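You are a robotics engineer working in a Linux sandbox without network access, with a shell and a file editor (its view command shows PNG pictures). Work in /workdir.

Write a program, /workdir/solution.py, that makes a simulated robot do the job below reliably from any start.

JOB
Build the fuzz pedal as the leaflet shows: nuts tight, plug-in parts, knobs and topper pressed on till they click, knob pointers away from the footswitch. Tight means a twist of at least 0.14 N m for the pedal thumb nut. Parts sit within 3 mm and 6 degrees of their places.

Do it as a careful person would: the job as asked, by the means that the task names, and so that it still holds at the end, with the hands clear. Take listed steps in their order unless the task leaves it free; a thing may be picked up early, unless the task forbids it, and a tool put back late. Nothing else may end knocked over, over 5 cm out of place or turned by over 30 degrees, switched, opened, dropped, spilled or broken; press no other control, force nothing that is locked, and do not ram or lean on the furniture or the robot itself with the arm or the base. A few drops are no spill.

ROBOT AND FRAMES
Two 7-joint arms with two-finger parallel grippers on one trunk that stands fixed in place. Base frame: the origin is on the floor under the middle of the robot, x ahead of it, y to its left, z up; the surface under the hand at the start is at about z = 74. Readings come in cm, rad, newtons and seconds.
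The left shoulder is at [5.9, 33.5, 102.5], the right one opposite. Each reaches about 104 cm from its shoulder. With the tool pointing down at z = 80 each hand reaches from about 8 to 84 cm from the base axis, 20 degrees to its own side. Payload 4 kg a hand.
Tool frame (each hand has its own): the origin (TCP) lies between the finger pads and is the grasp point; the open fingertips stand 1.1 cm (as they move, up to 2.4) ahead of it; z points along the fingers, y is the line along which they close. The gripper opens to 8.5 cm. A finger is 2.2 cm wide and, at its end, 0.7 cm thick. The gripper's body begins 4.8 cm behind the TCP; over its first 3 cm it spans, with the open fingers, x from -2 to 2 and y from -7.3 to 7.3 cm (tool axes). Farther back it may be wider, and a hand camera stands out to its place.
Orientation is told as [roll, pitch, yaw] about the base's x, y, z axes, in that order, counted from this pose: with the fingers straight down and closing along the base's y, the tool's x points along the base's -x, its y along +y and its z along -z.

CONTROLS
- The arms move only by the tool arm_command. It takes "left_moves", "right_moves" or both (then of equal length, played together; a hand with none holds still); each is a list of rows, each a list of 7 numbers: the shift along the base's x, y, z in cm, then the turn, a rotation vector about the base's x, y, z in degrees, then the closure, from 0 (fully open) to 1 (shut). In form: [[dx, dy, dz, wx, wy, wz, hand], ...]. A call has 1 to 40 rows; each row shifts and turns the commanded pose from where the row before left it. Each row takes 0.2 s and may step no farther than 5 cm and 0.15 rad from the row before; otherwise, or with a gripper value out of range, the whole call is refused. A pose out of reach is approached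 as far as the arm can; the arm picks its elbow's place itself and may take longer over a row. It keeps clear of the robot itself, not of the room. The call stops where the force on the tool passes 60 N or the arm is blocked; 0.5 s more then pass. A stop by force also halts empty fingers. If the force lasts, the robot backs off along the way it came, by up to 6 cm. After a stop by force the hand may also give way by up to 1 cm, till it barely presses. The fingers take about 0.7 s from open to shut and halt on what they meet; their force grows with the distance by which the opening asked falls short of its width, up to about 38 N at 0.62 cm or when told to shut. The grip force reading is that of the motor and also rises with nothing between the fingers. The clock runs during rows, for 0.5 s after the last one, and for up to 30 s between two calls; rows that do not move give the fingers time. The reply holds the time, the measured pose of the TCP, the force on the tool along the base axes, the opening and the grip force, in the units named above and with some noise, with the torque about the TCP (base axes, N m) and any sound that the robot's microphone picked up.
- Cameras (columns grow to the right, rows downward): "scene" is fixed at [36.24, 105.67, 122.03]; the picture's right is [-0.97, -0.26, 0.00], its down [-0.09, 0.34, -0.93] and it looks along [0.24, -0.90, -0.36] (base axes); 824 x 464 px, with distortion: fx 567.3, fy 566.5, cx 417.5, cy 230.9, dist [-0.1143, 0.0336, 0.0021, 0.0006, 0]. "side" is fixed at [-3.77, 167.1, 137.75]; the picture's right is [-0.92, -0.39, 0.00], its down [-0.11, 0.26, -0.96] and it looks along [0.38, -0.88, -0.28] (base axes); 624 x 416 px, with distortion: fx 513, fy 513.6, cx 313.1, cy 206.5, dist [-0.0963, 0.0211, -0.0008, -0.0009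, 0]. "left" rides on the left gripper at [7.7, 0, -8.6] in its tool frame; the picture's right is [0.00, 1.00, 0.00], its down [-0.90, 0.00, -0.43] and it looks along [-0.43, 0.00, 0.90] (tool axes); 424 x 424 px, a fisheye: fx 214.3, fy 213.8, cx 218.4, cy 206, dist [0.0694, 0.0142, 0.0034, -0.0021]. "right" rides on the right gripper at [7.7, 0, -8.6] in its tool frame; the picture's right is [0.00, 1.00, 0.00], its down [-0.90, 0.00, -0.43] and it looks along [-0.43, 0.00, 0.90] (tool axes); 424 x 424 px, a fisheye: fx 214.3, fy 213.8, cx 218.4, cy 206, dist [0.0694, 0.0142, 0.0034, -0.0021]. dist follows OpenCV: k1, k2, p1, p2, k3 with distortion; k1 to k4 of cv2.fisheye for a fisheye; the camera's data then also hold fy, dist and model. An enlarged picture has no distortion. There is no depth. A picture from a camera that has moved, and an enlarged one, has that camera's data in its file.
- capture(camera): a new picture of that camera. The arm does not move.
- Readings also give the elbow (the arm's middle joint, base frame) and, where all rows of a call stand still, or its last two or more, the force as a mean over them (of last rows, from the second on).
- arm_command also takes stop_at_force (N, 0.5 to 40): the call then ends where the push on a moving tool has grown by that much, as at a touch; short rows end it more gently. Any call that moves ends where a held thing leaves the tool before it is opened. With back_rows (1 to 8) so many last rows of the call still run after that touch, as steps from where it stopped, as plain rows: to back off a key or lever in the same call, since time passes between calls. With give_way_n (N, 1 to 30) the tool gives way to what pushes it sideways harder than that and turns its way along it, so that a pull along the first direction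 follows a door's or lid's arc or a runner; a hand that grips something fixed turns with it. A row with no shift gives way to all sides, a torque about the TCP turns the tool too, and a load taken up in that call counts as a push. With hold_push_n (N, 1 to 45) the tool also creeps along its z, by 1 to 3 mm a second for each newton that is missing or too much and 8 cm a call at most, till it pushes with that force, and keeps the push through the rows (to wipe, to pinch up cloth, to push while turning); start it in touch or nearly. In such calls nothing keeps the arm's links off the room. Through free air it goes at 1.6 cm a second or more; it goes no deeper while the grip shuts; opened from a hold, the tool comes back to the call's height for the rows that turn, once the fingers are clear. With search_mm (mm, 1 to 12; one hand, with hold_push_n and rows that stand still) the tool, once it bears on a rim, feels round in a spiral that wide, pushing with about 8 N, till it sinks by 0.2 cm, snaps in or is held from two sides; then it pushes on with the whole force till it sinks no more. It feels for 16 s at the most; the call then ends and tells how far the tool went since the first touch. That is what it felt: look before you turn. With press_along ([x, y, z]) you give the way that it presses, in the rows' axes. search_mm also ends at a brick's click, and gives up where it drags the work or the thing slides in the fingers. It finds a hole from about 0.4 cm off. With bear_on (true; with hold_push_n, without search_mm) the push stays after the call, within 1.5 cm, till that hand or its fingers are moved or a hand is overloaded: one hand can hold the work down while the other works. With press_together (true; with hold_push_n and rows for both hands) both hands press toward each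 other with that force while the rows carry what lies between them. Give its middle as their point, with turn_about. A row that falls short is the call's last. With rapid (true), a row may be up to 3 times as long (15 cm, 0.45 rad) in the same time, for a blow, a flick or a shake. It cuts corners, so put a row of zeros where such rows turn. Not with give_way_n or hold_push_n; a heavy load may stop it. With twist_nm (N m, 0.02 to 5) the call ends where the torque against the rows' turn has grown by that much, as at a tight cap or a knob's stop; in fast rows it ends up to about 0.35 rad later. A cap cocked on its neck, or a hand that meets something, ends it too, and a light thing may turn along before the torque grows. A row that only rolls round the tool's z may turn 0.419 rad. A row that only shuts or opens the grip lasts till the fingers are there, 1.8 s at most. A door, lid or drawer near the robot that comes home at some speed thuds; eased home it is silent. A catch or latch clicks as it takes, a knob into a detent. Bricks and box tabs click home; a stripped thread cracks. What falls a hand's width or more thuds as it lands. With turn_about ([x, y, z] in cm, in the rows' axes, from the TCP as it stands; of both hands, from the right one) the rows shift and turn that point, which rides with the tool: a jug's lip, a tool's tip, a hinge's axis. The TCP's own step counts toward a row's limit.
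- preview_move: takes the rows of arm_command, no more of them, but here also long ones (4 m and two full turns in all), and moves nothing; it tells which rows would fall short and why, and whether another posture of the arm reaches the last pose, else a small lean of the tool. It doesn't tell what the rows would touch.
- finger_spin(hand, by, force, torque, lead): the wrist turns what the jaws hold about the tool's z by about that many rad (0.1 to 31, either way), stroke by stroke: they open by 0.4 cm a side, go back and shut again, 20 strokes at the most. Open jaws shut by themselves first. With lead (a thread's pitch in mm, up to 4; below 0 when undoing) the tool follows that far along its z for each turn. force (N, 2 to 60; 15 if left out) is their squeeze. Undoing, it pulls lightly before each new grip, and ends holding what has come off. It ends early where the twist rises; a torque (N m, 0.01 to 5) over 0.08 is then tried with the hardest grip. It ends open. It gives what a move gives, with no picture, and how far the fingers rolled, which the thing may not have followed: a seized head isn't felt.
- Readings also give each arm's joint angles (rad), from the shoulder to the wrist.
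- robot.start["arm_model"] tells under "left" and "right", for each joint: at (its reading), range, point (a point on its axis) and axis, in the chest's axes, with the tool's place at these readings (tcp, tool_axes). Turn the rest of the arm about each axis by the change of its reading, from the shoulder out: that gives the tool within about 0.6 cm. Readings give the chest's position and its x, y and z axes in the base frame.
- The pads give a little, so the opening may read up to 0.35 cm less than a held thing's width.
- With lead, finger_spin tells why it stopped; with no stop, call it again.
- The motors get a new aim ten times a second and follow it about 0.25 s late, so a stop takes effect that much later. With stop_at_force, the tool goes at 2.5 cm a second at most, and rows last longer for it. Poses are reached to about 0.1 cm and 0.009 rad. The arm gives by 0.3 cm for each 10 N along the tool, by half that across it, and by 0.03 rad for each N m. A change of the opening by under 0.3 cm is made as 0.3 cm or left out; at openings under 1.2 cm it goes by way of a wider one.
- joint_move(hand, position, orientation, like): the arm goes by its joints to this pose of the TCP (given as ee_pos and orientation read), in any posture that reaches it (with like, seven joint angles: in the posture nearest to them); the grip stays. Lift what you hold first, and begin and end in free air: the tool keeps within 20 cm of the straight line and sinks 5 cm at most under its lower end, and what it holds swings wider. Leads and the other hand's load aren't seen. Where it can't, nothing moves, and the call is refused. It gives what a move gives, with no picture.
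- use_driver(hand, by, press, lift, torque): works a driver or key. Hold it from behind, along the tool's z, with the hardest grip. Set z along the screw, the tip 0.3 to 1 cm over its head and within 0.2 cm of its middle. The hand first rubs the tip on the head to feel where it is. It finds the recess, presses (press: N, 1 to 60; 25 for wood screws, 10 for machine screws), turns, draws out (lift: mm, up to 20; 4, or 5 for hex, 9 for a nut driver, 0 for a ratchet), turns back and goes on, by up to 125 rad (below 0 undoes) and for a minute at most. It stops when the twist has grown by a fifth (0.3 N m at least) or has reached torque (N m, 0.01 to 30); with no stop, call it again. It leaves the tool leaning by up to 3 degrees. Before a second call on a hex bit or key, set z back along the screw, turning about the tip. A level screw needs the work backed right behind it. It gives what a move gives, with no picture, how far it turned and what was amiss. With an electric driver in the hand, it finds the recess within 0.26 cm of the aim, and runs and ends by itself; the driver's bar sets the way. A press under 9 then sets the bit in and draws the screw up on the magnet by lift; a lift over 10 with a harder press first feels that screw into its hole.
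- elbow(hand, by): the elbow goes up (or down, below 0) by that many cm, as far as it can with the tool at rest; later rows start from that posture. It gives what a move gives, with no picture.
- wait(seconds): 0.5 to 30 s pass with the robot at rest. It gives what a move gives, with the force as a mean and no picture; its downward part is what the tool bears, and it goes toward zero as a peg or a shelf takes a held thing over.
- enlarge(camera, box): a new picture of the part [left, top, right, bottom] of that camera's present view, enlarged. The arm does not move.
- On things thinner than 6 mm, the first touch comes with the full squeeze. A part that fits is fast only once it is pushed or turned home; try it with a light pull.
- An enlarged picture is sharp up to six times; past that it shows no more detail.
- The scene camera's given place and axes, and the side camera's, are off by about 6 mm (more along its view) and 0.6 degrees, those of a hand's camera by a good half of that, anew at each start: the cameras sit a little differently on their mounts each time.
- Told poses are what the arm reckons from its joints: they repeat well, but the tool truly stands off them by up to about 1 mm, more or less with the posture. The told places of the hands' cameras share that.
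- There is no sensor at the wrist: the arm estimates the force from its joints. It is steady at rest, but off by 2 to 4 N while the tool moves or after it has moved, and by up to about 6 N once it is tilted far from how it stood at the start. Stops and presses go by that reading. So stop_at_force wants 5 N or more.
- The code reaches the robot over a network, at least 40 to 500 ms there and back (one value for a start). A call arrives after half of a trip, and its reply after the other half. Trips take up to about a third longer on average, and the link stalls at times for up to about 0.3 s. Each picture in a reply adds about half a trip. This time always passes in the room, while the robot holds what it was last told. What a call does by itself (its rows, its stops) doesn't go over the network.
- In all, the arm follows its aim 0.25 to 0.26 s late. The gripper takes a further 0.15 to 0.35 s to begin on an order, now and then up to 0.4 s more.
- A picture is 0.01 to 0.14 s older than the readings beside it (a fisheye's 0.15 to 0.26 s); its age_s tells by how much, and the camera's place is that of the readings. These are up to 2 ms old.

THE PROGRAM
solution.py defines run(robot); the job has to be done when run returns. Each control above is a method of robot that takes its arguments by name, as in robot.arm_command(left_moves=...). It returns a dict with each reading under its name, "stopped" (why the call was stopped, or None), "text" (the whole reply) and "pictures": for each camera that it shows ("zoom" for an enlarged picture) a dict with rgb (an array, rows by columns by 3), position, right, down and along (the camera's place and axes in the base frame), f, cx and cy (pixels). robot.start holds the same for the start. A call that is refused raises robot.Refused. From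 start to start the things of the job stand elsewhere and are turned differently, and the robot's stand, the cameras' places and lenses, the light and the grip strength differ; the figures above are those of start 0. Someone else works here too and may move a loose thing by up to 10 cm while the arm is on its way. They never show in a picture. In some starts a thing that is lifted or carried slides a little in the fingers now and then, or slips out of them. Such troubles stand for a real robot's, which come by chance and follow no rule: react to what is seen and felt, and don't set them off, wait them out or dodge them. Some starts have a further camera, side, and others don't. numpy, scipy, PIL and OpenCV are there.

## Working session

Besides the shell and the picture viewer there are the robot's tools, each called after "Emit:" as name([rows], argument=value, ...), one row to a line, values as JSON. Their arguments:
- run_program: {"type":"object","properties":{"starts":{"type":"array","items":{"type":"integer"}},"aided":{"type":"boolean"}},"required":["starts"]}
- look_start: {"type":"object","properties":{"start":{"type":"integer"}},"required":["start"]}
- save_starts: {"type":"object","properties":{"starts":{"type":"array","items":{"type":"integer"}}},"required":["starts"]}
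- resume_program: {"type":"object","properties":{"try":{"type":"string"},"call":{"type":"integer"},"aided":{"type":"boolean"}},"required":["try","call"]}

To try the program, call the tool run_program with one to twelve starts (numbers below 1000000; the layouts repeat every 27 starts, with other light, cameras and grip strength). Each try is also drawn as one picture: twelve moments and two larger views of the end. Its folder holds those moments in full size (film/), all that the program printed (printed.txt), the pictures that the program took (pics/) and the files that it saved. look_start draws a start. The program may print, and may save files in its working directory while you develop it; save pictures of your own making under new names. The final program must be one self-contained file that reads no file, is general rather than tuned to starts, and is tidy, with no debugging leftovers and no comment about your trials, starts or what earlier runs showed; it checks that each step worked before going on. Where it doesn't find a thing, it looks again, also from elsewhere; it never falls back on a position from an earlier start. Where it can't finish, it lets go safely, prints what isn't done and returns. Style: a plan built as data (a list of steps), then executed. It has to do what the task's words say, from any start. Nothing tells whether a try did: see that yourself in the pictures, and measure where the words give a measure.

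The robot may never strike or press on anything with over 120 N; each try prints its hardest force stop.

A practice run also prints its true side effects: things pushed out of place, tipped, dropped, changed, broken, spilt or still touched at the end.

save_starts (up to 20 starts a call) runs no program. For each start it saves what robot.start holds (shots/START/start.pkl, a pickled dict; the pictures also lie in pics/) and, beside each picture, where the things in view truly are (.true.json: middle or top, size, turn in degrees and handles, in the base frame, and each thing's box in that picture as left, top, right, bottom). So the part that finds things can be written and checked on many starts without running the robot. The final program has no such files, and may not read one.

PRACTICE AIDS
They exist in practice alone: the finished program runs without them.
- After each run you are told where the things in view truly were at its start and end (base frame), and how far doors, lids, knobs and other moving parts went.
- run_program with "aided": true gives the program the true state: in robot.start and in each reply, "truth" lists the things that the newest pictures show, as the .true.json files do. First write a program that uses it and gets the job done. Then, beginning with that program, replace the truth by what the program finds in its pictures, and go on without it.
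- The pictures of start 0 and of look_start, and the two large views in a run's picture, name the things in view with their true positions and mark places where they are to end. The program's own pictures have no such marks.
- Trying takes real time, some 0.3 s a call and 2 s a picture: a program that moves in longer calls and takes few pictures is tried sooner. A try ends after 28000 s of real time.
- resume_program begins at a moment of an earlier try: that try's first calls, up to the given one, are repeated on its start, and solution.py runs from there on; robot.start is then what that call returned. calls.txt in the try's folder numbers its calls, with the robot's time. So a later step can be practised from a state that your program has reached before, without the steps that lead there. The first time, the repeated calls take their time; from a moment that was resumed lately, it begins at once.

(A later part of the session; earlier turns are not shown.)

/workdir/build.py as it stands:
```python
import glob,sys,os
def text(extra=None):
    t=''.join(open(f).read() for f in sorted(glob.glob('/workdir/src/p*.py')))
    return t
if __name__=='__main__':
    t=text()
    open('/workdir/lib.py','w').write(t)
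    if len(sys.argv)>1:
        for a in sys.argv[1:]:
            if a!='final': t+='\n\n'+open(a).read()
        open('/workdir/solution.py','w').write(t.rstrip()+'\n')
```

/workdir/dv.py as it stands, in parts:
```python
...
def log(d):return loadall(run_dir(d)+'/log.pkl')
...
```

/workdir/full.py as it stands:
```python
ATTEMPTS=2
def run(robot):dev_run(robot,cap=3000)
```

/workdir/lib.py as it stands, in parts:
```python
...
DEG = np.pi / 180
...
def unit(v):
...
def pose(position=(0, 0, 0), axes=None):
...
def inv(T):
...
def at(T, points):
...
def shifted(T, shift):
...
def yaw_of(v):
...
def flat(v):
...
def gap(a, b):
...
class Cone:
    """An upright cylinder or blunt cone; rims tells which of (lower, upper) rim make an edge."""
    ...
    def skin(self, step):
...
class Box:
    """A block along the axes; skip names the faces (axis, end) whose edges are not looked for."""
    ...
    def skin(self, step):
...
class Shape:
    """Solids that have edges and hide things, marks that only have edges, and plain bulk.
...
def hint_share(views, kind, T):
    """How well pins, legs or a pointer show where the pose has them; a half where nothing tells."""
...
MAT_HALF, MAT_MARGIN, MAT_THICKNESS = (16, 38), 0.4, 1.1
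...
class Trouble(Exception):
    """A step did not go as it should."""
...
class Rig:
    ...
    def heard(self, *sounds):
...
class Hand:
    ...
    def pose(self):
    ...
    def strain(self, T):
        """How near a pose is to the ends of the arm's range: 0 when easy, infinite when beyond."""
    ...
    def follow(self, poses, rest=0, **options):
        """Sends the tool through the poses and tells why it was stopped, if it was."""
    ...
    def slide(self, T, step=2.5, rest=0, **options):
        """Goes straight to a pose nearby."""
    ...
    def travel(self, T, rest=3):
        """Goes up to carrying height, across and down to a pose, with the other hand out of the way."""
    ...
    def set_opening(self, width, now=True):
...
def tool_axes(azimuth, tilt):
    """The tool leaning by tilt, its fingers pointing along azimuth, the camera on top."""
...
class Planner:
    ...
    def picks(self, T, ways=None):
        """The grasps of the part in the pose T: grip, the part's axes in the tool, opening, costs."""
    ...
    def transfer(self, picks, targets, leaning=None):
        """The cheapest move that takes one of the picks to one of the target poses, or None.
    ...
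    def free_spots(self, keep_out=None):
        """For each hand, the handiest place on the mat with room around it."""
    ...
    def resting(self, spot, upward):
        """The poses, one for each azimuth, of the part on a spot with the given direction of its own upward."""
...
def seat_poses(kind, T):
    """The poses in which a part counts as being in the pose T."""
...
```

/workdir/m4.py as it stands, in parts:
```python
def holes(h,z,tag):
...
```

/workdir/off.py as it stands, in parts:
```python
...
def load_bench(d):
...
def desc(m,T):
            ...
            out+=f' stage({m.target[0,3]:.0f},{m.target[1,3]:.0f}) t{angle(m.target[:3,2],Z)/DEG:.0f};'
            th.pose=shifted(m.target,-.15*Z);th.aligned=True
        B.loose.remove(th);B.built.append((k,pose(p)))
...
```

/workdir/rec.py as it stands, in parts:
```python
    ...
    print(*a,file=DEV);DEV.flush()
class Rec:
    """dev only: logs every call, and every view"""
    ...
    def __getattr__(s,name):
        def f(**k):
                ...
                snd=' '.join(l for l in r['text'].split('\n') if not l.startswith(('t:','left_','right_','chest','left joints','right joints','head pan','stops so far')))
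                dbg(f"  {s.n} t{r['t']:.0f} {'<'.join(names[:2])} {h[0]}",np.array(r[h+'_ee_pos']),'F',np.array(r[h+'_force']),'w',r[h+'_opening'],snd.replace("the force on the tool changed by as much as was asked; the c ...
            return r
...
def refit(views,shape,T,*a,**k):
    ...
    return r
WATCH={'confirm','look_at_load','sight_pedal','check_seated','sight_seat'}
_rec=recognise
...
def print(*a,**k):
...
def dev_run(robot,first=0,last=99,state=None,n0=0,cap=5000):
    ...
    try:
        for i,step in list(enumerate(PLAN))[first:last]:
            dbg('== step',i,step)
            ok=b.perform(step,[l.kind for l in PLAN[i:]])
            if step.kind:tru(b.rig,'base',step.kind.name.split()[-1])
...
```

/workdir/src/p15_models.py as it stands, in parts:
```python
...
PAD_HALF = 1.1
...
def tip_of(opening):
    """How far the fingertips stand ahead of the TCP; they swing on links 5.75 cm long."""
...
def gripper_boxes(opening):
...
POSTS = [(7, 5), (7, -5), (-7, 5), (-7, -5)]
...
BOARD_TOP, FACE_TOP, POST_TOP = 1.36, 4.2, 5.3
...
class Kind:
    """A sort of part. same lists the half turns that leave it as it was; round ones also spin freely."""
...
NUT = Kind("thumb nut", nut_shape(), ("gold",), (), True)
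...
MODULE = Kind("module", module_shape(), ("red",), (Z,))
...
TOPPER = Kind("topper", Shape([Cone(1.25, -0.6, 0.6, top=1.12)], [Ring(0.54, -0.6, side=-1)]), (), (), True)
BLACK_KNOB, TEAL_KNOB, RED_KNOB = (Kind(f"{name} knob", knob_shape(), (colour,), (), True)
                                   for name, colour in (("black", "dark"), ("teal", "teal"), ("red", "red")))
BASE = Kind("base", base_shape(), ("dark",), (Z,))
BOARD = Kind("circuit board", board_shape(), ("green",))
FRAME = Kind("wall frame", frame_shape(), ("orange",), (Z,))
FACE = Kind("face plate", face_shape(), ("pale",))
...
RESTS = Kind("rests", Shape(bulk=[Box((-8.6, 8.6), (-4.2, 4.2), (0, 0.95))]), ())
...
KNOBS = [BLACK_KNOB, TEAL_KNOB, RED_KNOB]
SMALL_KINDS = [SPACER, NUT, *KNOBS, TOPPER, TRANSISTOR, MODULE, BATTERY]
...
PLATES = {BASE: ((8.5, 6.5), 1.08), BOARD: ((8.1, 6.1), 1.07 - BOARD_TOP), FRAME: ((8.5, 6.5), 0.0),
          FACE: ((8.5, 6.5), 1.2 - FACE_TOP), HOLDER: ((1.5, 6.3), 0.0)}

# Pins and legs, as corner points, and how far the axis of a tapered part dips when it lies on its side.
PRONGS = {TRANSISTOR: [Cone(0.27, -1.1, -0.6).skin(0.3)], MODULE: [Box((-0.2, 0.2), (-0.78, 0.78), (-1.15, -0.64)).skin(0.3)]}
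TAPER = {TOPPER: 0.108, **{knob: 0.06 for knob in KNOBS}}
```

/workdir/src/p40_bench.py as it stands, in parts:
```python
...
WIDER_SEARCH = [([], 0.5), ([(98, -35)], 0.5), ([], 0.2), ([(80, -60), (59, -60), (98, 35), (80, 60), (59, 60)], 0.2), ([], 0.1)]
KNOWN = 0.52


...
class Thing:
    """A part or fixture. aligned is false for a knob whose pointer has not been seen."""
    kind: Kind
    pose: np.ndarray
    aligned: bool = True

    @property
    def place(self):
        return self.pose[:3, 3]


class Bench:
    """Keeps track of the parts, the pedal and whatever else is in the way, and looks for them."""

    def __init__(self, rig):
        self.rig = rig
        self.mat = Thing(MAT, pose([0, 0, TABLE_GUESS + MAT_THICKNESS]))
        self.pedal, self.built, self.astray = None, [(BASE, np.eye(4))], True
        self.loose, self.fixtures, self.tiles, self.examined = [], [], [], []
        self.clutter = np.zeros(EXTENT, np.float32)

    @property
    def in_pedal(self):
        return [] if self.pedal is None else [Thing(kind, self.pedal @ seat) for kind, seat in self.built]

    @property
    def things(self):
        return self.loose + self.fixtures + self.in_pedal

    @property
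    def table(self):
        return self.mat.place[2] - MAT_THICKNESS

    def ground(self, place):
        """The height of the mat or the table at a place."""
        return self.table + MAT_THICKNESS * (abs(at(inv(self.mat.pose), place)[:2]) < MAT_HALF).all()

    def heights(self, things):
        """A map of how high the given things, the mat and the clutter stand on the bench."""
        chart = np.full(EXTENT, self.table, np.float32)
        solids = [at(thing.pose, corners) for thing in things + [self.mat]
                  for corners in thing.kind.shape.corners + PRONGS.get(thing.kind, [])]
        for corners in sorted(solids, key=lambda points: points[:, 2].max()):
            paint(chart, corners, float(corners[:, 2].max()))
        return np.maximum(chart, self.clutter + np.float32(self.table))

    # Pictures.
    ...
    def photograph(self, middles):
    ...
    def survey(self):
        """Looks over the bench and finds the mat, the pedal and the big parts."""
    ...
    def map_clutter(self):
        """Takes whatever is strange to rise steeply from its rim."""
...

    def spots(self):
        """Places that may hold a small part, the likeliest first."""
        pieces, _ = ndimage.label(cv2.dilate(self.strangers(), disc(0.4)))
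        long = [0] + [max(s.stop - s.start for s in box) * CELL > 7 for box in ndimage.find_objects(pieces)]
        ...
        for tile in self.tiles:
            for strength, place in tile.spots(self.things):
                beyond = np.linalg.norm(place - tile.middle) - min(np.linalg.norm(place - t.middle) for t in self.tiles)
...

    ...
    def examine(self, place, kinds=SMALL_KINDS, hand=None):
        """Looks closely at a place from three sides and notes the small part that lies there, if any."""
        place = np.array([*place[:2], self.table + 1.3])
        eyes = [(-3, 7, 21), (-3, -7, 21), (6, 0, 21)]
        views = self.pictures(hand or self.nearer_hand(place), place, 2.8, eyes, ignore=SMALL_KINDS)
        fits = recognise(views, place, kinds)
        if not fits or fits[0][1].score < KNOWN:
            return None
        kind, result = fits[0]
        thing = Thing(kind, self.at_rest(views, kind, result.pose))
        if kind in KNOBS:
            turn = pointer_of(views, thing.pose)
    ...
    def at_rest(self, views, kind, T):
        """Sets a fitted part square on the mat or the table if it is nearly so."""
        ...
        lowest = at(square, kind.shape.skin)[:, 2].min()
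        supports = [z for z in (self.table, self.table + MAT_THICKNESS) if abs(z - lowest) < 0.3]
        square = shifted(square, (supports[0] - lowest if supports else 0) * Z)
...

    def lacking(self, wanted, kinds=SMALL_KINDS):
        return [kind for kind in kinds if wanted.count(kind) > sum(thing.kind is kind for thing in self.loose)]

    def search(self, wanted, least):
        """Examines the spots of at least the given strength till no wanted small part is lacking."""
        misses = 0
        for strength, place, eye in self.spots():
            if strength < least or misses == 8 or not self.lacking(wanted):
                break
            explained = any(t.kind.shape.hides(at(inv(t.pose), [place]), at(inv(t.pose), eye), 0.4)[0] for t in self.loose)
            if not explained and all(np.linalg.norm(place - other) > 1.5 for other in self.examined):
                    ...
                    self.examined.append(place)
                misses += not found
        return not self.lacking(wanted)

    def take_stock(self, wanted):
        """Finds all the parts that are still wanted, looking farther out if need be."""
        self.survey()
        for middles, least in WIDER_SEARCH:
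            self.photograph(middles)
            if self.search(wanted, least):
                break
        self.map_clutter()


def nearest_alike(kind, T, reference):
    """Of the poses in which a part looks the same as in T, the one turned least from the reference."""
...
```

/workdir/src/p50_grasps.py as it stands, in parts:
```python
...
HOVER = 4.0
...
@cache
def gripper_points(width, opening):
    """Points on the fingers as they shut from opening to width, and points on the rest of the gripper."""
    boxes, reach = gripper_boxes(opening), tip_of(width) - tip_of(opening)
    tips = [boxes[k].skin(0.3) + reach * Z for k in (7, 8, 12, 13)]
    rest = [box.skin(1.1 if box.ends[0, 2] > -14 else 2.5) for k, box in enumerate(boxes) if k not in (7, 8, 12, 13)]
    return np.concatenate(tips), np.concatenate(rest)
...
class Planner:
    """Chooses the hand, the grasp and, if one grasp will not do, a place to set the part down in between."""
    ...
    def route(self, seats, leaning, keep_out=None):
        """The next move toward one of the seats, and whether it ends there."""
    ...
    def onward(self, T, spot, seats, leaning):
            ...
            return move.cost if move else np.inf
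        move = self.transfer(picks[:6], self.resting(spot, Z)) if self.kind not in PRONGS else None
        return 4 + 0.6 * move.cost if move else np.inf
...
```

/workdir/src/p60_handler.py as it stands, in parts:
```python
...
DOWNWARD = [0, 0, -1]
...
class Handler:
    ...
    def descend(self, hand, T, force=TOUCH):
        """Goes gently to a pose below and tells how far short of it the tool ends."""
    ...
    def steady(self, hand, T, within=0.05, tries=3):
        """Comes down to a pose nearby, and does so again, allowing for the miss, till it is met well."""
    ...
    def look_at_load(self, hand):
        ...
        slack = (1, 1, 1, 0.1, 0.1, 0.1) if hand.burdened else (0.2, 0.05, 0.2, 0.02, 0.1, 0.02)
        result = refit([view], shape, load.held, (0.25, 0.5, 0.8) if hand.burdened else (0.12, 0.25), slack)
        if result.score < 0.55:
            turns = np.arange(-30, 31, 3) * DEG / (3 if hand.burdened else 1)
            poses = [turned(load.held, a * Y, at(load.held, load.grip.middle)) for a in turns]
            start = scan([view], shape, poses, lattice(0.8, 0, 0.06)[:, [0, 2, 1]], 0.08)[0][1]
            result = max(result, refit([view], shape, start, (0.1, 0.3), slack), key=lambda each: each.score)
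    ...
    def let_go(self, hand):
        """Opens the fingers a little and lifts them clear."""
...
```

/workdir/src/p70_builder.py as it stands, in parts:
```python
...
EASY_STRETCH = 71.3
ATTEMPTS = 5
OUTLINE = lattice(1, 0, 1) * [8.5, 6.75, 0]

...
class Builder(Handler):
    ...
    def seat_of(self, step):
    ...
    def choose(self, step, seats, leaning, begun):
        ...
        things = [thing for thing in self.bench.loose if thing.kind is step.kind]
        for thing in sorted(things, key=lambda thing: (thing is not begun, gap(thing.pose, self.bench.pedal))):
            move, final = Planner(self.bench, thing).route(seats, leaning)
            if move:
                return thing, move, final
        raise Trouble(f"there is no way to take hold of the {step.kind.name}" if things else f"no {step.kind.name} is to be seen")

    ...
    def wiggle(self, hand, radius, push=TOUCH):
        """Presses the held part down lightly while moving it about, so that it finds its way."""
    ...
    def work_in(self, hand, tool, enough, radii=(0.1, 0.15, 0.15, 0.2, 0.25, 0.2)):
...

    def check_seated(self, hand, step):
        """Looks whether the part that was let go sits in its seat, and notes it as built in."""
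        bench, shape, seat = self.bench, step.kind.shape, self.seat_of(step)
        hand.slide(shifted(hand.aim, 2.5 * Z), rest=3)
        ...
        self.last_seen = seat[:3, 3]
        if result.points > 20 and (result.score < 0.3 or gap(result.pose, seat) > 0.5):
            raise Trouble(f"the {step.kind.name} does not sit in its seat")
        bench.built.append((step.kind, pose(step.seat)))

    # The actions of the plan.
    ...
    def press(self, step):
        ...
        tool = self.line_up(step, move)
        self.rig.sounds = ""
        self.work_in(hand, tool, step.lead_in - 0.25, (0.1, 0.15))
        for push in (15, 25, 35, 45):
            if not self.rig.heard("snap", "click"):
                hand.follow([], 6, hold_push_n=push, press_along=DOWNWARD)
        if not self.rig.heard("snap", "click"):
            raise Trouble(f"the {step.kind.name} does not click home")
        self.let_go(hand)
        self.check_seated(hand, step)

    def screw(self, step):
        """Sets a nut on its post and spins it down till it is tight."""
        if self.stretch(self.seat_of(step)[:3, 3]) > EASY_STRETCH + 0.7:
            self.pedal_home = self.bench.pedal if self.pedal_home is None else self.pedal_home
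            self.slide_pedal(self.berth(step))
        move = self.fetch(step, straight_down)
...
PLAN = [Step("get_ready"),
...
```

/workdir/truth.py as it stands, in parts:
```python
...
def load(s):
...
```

```bash
cd /workdir && python3 - <<'E'
def sub(p,a,b):
    p='/workdir/src/'+p;s=open(p).read();assert s.count(a)==1,(p,a[:50],s.count(a));open(p,'w').write(s.replace(a,b))
# bench
sub('p40_bench.py','KNOWN = 0.52\n','LIKELY, SURE = 0.48, 0.57\n')
sub('p40_bench.py','''    """A part or fixture. aligned is false for a knob whose pointer has not been seen."""
    kind: Kind
    pose: np.ndarray
    aligned: bool = True
''','''    """A part or fixture. aligned is false while a knob's pointer or the module's pins have not been seen."""
    kind: Kind
    pose: np.ndarray
    aligned: bool = True
    sure: bool = True
''')
sub('p40_bench.py','''        place = np.array([*place[:2], self.table + 1.3])
''','''        place = np.array([*place[:2], self.floor(place) + 0.5])
''')
sub('p40_bench.py','''fits[0][1].score < KNOWN:''','''fits[0][1].score < LIKELY:''')
sub('p40_bench.py','''        thing = Thing(kind, self.at_rest(views, kind, result.pose))
''','''        thing = Thing(kind, self.at_rest(views, kind, result.pose), sure=result.score > SURE)
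        if kind is MODULE:
            thing.aligned = hint_share(views, kind, thing.pose) > 0.55
''')
sub('p40_bench.py','''    def ground(self, place):
        """The height of the mat or the table at a place."""
        return self.table + MAT_THICKNESS * (abs(at(inv(self.mat.pose), place)[:2]) < MAT_HALF).all()
''','''    def floor(self, place):
        """About how high a small part lies at a place: on the topmost plate there, else on the mat or the table."""
        levels = [self.table + 0.8]
        for thing in self.things:
            if thing.kind in SLABS and (abs(at(inv(thing.pose), place)[:2]) < PLATES[thing.kind][0]).all():
                levels.append(thing.place[2] + SLABS[thing.kind])
        return max(levels)
''')
sub('p40_bench.py','''        supports = [z for z in (self.table, self.table + MAT_THICKNESS) if abs(z - lowest) < 0.3]''',
'''        supports = [z for z in (self.table, self.table + MAT_THICKNESS, self.floor(T[:3, 3])) if abs(z - lowest) < 0.3]''')
sub('p40_bench.py','''    def lacking(self, wanted, kinds=SMALL_KINDS):
        return [kind for kind in kinds if wanted.count(kind) > sum(thing.kind is kind for thing in self.loose)]

    def search(self, wanted, least):
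        """Examines the spots of at least the given strength till no wanted small part is lacking."""
        misses = 0
        for strength, place, eye in self.spots():
            if strength < least or misses == 8 or not self.lacking(wanted):
                break
''','''    def lacking(self, wanted, kinds=SMALL_KINDS, surely=False):
        found = [thing.kind for thing in self.loose if thing.sure or not surely]
        return [kind for kind in kinds if wanted.count(kind) > found.count(kind)]

    def search(self, wanted, least, on_plates):
        """Examines the spots of at least the given strength till no wanted small part is lacking."""
        misses = 0
        for strength, place, eye in self.spots(on_plates):
            if strength < least or misses == 8 or not self.lacking(wanted, surely=True):
                break
''')
sub('p40_bench.py','''                misses += not found
        return not self.lacking(wanted)
''','''                misses += not (found and found.sure)
        return not self.lacking(wanted, surely=True)
''')
sub('p40_bench.py','''        self.survey()
        for middles, least in WIDER_SEARCH:
            self.photograph(middles)
            if self.search(wanted, least):
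                break
        self.map_clutter()
''','''        begun = self.pedal is not None
        self.survey()
        for middles, least in WIDER_SEARCH:
            self.photograph(middles)
            if self.search(wanted, least, on_plates=begun):
                break
        self.map_clutter()
''')
sub('p40_bench.py','''    def spots(self):
        """Places that may hold a small part, the likeliest first."""
''','''    def spots(self, on_plates):
        """Places that may hold a small part, the likeliest first."""
        known = [fittings(thing) if on_plates and thing.kind in SLABS else thing for thing in self.things if thing.kind is not RESTS or not on_plates]
''')
sub('p40_bench.py','''in tile.spots(self.things):''','''in tile.spots(known):''')
sub('p40_bench.py','''def nearest_alike(kind, T, reference):''','''def fittings(thing):
    """What stands on a plate, and the plate's rim and holes."""
    (x, y), top = PLATES[thing.kind][0], SLABS[thing.kind]
    solids = [solid for solid in thing.kind.shape.solid if solid.skin(99)[:, 2].max() > top + 0.01]
    solids += [Cone(mark.radius, top - 0.1, top, mark.middle[:2]) for mark in thing.kind.shape.drawn if isinstance(mark, Ring)]
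    solids += [Box((a * x, a * (x - 0.1)), (b * y, b * (y - 0.1)), (top - 0.1, top)) for a in (-1, 1) for b in (-1, 1)]
    return Thing(Kind("fittings", Shape(bulk=solids), ()), thing.pose)


def nearest_alike(kind, T, reference):''')
sub('p15_models.py','''
# Pins and legs,''','''SLABS = {BASE: 0.0, BOARD: BOARD_TOP, FACE: FACE_TOP}

# Pins and legs,''')
# planner: the pads sweep from the opening in to the width
sub('p50_grasps.py','''def gripper_points(width, opening):
    """Points on the fingers as they shut from opening to width, and points on the rest of the gripper."""
    boxes, reach = gripper_boxes(opening), tip_of(width) - tip_of(opening)
    tips = [boxes[k].skin(0.3) + reach * Z for k in (7, 8, 12, 13)]
''','''def gripper_points(width, opening, shut_too):
    """Points on the fingers as they shut from opening to width, and points on the rest of the gripper."""
    boxes, reach = gripper_boxes(opening), tip_of(width) - tip_of(opening)
    tips = [boxes[k].skin(0.3) + reach * Z for k in (7, 8, 12, 13)] + [gripper_boxes(width)[k].skin(0.3) for k in (7, 12) if shut_too]
''')
sub('p50_grasps.py','gripper_points(width, opening)\n                tight','gripper_points(width, opening, self.kind not in PLATES)\n                tight')
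# handler
sub('p60_handler.py','''        result = refit([view], shape, load.held, (0.25, 0.5, 0.8) if hand.burdened else (0.12, 0.25), slack)
''','''        result = refit([view], shape, load.held, (0.25, 0.5, 0.8) if hand.burdened else (0.12, 0.25), slack)
        if not hand.burdened:
            unturned = refit([view], shape, load.held, (0.12, 0.25), (0.05, 0.02, 0.05, 0.002, 0.002, 0.002))
            result = unturned if unturned.score > result.score - 0.07 else result
''')
# builder
sub('p70_builder.py','''key=lambda thing: (thing is not begun, gap(thing.pose, self.bench.pedal))):
            move, final = Planner(self.bench, thing).route(seats, leaning)
            if move:
                return thing, move, final
''','''key=lambda thing: (thing is not begun, not thing.sure, gap(thing.pose, self.bench.pedal))):
            move, final = Planner(self.bench, thing).route(seats, leaning)
            if move:
                return thing, move, final
        self.bench.loose, self.last_seen = [thing for thing in self.bench.loose if thing not in things], None
''')
sub('p70_builder.py','''        self.rig.sounds = ""
        self.work_in(hand, tool, step.lead_in - 0.25, (0.1, 0.15))
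        for push in (15, 25, 35, 45):
            if not self.rig.heard("snap", "click"):
                hand.follow([], 6, hold_push_n=push, press_along=DOWNWARD)
        if not self.rig.heard("snap", "click"):
            raise Trouble(f"the {step.kind.name} does not click home")
        self.let_go(hand)
        self.check_seated(hand, step)
''','''        self.rig.sounds = ""
        self.descend(hand, tool)
        touched = hand.pose[2, 3]
        for radius in (0.1, 0.15, 0.2, 0.25, 0):
            if self.push_home(hand, touched) or not radius:
                break
            self.wiggle(hand, radius)
        if not self.clicked and touched - hand.pose[2, 3] < ENTERED:
            raise Trouble(f"the {step.kind.name} does not find its way in")
        self.let_go(hand)
        if not self.clicked:
            self.look_at_seat(hand, step, 0.9)
            self.push_with_fingertips(hand, step)
        self.check_seated(hand, step)
''')
sub('p70_builder.py','''    def check_seated(self, hand, step):
        """Looks whether the part that was let go sits in its seat, and notes it as built in."""
''','''    @property
    def clicked(self):
        return self.rig.heard("snap", "click")

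    def push_home(self, hand, touched=np.inf):
        """Pushes down ever harder till it clicks; tells whether the part went in below the level where it touched.

        Under a push the arm yields away from its shoulder, so it is drawn back by as much.
        """
        start = hand.pose[:3, 3]
        for before, push in itertools.pairwise(PUSHES):
            if self.clicked:
                break
            if before > 15 and touched - hand.pose[2, 3] < ENTERED:
                return False
            back = YIELD * (push - before) * unit(flat(hand.shoulder - start)) + 0.7 * flat(start - hand.pose[:3, 3])
            hand.follow([shifted(hand.aim, back)], 4, hold_push_n=push, press_along=DOWNWARD)
        return True

    def push_with_fingertips(self, hand, step):
        """Presses on a part that stands in its seat but has not clicked."""
        top = at(self.seat_of(step), step.kind.shape.skin[:, 2].max() * Z)
        tools = []
        for tilt in np.arange(0, 31, 5) * DEG:
            axes = tool_axes(yaw_of(top - hand.shoulder), tilt)
            tools.append(pose(top - axes @ [-PAD_HALF * (tilt > 0), 0, tip_of(0)], axes))
        tool = min(tools, key=lambda T: max(hand.strain(T), 0.5))
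        hand.set_opening(0, now=False)
        hand.travel(shifted(tool, HOVER * Z))
        self.steady(hand, shifted(tool, (step.lead_in + 0.6) * Z))
        self.descend(hand, shifted(hand.aim, -(step.lead_in + 0.8) * Z))
        self.push_home(hand)
        hand.slide(shifted(hand.aim, 2.5 * Z), 0.9)
        hand.set_opening(3)
        if not self.clicked:
            raise Trouble(f"the {step.kind.name} does not click home")

    def check_seated(self, hand, step):
        """Notes a part that was let go as built in, if it sits in its seat."""
        self.look_at_seat(hand, step, 0.5)
        self.bench.built.append((step.kind, pose(step.seat)))

    def look_at_seat(self, hand, step, within):
''')
sub('p70_builder.py','''gap(result.pose, seat) > 0.5):
            raise Trouble(f"the {step.kind.name} does not sit in its seat")
        bench.built.append((step.kind, pose(step.seat)))
''','''gap(result.pose, seat) > within):
            raise Trouble(f"the {step.kind.name} does not sit in its seat")
''')
sub('p70_builder.py','ATTEMPTS = 5\n','ATTEMPTS = 8\nPUSHES, YIELD, ENTERED = (6, 9, 12, 16, 20, 24, 28, 33, 39, 45), 0.013, 0.12\n')
E
sed -i "s/'check_seated','sight_seat'/'look_at_seat','sight_seat'/" rec.py
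python3 - <<'E'
p='/workdir/rec.py';s=open(p).read()
s=s.replace("""        for i,step in list(enumerate(PLAN))[first:last]:
""","""        for i,step in list(enumerate(PLAN))[first:last]:
            if i in globals().get('SKIP',()):continue
""")
s=s.replace("""'w',r[h+'_opening'],snd""","""'w',r[h+'_opening'],near(r,h),snd""")
s=s.replace("class Rec:","""def near(r,h):
    p=np.array(r[h+'_ee_pos']);T=[t for t in r.get('truth') or [] if max(t['size'])<6 and np.linalg.norm(t['centre']-p)<3.6]
    if not T or r[h+'_gripper_force']<5:return ''
    t=min(T,key=lambda t:np.linalg.norm(t['centre']-p));return f"T{t['centre']}^{t['tilt']}".replace(' ','')
class Rec:""")
open(p,'w').write(s)
E
python3 - <<'E'
import sys;sys.path.insert(0,'/workdir')
from dv import *
print(log('runs/023_start1')[303][3]['truth'][0])
E
python3 build.py; (time python3 off.py runs/017_start4 runs/017_start2) 2>&1 | grep -vE "nut|spacer" | cut -c1-200
```

```text
{'name': 'pedal base', 'centre': [72.5, -12.5, 78.3], 'size': [13.0, 17.0, 6.3], 'yaw': -90.0, 'tilt': 0, 'foot_top_z': [75.1, 81.4]}
== runs/017_start4
circuit bo t0: l c1.0 0/5>0/5 (-0.15,0.60) 0s
module t48: l c1.2 180/-35>0/13 (0.00,0.30) 0s
transistor t90: l c5.3 -138/-55>15/35 (0.45,0.15) 1s
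transistor t90: r c0.1 40/0>135/0 (0.00,0.30) stage(59,-24) t90; r c6.4 135/-55>60/35 (0.60,0.00) 7s
battery t0: r c2.2 -8/10>0/10 (0.00,-0.15) 0s
wall frame t1: r c0.7 0/15>0/16 (0.00,0.60) 1s
face plate t1: l c0.5 -90/15>-90/15 (0.00,1.05) 1s
topper t0: r c0.7 0/30>0/30 (-0.45,0.60) 1s
black knob t0: r c4.4 -15/35>111/35 (0.15,0.30) 1s
teal knob t0: r c0.8 -60/15>-35/15 (-0.60,0.60) 2s
red knob t0: r c0.4 -45/15>-53/15 (-0.30,0.75) 2s
== runs/017_start2
circuit bo t0: l c1.0 0/10>0/10 (0.00,0.15) 0s
module t90: l c4.7 91/-50>0/40 (0.30,-0.30) 0s
transistor t80: l c9.2 -152/-45>-90/35 (0.75,0.00) 6s
transistor t90: l c0.0 -35/0>75/0 (0.00,0.30) stage(60,27) t90; l c6.4 75/-55>-15/35 (0.60,0.00) 7s
battery t24: l c3.4 -44/24>0/11 (0.00,-0.15) 0s
wall frame t0: r c0.7 1/15>0/15 (0.30,1.05) 1s
face plate t0: l c0.5 -90/15>-90/15 (0.00,1.05) 1s
topper t0: r c2.1 0/30>-30/30 (-0.75,0.30) 1s
black knob t93: r c3.4 0/25>15/25 (-0.15,0.45) stage(59,24) t93; l c3.0 90/0>75/0 (0.00,0.75) stage(59,24) t93; l c3.0 90/0>90/0 (0.00,0.75) stage(59,24) t93; l c3.0 90/0>90/0 (0.00,0.75) stage(59,24)
teal knob t0: r c1.1 45/0>141/0 (0.45,0.75) 2s
red knob t0: r c0.9 -60/10>-44/10 (-0.45,0.60) 2s

real	2m35.855s
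user	2m35.950s
sys	0m0.076s
```

```bash
cd /workdir && cat > t26.py <<'E'
from off import *
B=load_bench('runs/017_start2')
B.loose=[t for t in B.loose if t.kind in KNOBS]
B.built+=[(k,pose()) for k in (BOARD,FRAME,FACE)]+[(NUT,pose((*p,4.8))) for p in POSTS]+[(TOPPER,pose((-5.8,0,5.6)))]
th=[t for t in B.loose if t.kind is BLACK_KNOB][0];print(th.pose,th.aligned)
seats=seat_poses(BLACK_KNOB,B.pedal@pose((3.6,3.4,5.5)))
for it in range(3):
    P=Planner(B,th);picks=P.picks(th.pose);print(len(picks),[round(p[3].min(),1) for p in picks[:8]])
    for spot in P.free_spots():
        ms=[P.transfer(picks,[T]) for T in P.resting(spot,Z)]
        print(spot,[m and round(m.cost,1) for m in ms])
    m,done=P.route(seats,in_good_view);print(desc(m,th.pose),done,m.target[:3,3],m.target[:3,2])
    if done:break
    th.pose=shifted(m.target,-.15*Z);th.aligned=th.pose[2,2]>.95
E
python3 t26.py
```

```text
[[ -0.06   -0.004   0.998  87.96 ]
 [ -0.      1.      0.004 -24.456]
 [ -0.998  -0.     -0.06   75.019]
 [  0.      0.      0.      1.   ]] False
46 [np.float64(0.6), np.float64(0.9), np.float64(1.0), np.float64(1.3), np.float64(1.6), np.float64(1.8), np.float64(1.9), np.float64(2.0)]
[59.    24.    75.095] [None, None, None, None, None, None, None, None, None, None, None, None, None, None, None, None, None, None, None, None, None, None, None, None]
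[ 63.    -26.     75.095] [None, None, None, None, None, None, None, None, None, None, None, None, None, None, None, None, None, None, None, None, None, None, None, None]
r c3.4 0/25>15/25 (-0.15,0.45) False [59.    24.    76.269] [ 0.964  0.258 -0.06 ]
254 [np.float64(0.0), np.float64(0.0), np.float64(0.0), np.float64(0.0), np.float64(0.1), np.float64(0.1), np.float64(0.1), np.float64(0.1)]
[59.    24.    75.095] [None, None, None, None, None, None, None, None, None, None, None, None, None, None, None, None, None, None, None, None, None, None, None, None]
[ 63.    -26.     75.095] [None, None, None, None, None, None, None, None, None, None, None, None, None, None, None, None, None, None, None, None, None, None, None, None]
l c3.0 90/0>75/0 (0.00,0.75) False [59.    24.    76.269] [ 0.998  0.    -0.06 ]
242 [np.float64(0.0), np.float64(0.0), np.float64(0.0), np.float64(0.0), np.float64(0.1), np.float64(0.1), np.float64(0.1), np.float64(0.1)]
[59.    24.    75.095] [None, None, None, None, None, None, None, None, None, None, None, None, None, None, None, None, None, None, None, None, None, None, None, None]
[ 63.    -26.     75.095] [None, None, None, None, None, None, None, None, None, None, None, None, None, None, None, None, None, None, None, None, None, None, None, None]
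l c3.0 90/0>90/0 (0.00,0.75) False [59.    24.    76.269] [ 0.998  0.    -0.06 ]
```

```bash
cd /workdir && sed -i 's/self.transfer(picks\[:6\], self.resting(spot, Z))/self.transfer(picks, self.resting(spot, Z))/' src/p50_grasps.py && python3 build.py && time python3 t26.py | grep -v None; sed -i 's/th.pose=shifted(m.target,-.15\*Z);th.aligned=True/th.pose=shifted(m.target,-.15*Z);th.aligned=k not in KNOBS or th.pose[2,2]>.95/' off.py
```

```text
[[ -0.06   -0.004   0.998  87.96 ]
 [ -0.      1.      0.004 -24.456]
 [ -0.998  -0.     -0.06   75.019]
 [  0.      0.      0.      1.   ]] False
46 [np.float64(0.6), np.float64(0.9), np.float64(1.0), np.float64(1.3), np.float64(1.6), np.float64(1.8), np.float64(1.9), np.float64(2.0)]
r c0.7 0/25>-60/25 (-0.15,0.45) False [ 63.    -26.     76.269] [ 0.499 -0.864 -0.06 ]
296 [np.float64(0.0), np.float64(0.0), np.float64(0.0), np.float64(0.0), np.float64(0.0), np.float64(0.0), np.float64(0.0), np.float64(0.0)]
r c3.8 -60/-40>15/53 (-0.15,0.15) False [59.    24.    76.145] [0. 0. 1.]
852 [np.float64(0.5), np.float64(0.5), np.float64(0.5), np.float64(0.5), np.float64(0.5), np.float64(0.5), np.float64(0.5), np.float64(0.5)]
[59.    24.    75.095] [0.5, 0.5, 0.5, 0.5, 0.5, 0.5, 0.5, 0.5, 0.5, 0.5, 0.5, 0.5, 0.5, 0.5, 0.5, 0.5, 0.5, 0.5, 0.5, 0.5, 0.5, 0.5, 0.5, 0.5]
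[ 63.    -26.     75.095] [1.1, 1.1, 1.1, 1.1, 1.1, 1.1, 1.1, 1.1, 1.3, 1.6, 1.8, 1.9, 1.5, 1.3, 1.1, 1.1, 1.1, 1.1, 1.1, 1.1, 1.1, 1.1, 1.1, 1.1]
r c1.1 45/20>30/20 (-0.60,0.60) True [76.137  0.905 81.658] [-0.  0.  1.]
real	0m15.354s
user	0m15.473s
sys	0m0.083s
```

```bash
cd /workdir && printf 'ATTEMPTS=4\nSKIP=range(12,17)\ndef run(robot):dev_run(robot,cap=2700)\n' > full.py && python3 build.py rec.py full.py && python3 -m pyflakes solution.py 2>/dev/null | head; (nohup bash -c 'for i in $(seq 1 50); do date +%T; free -m | sed -n 2p; ps -eo rss,pcpu,cmd --sort=-rss | head -4 | cut -c1-100; sleep 60; done' > mem.txt 2>&1 &)
```

```text
(no output)
```

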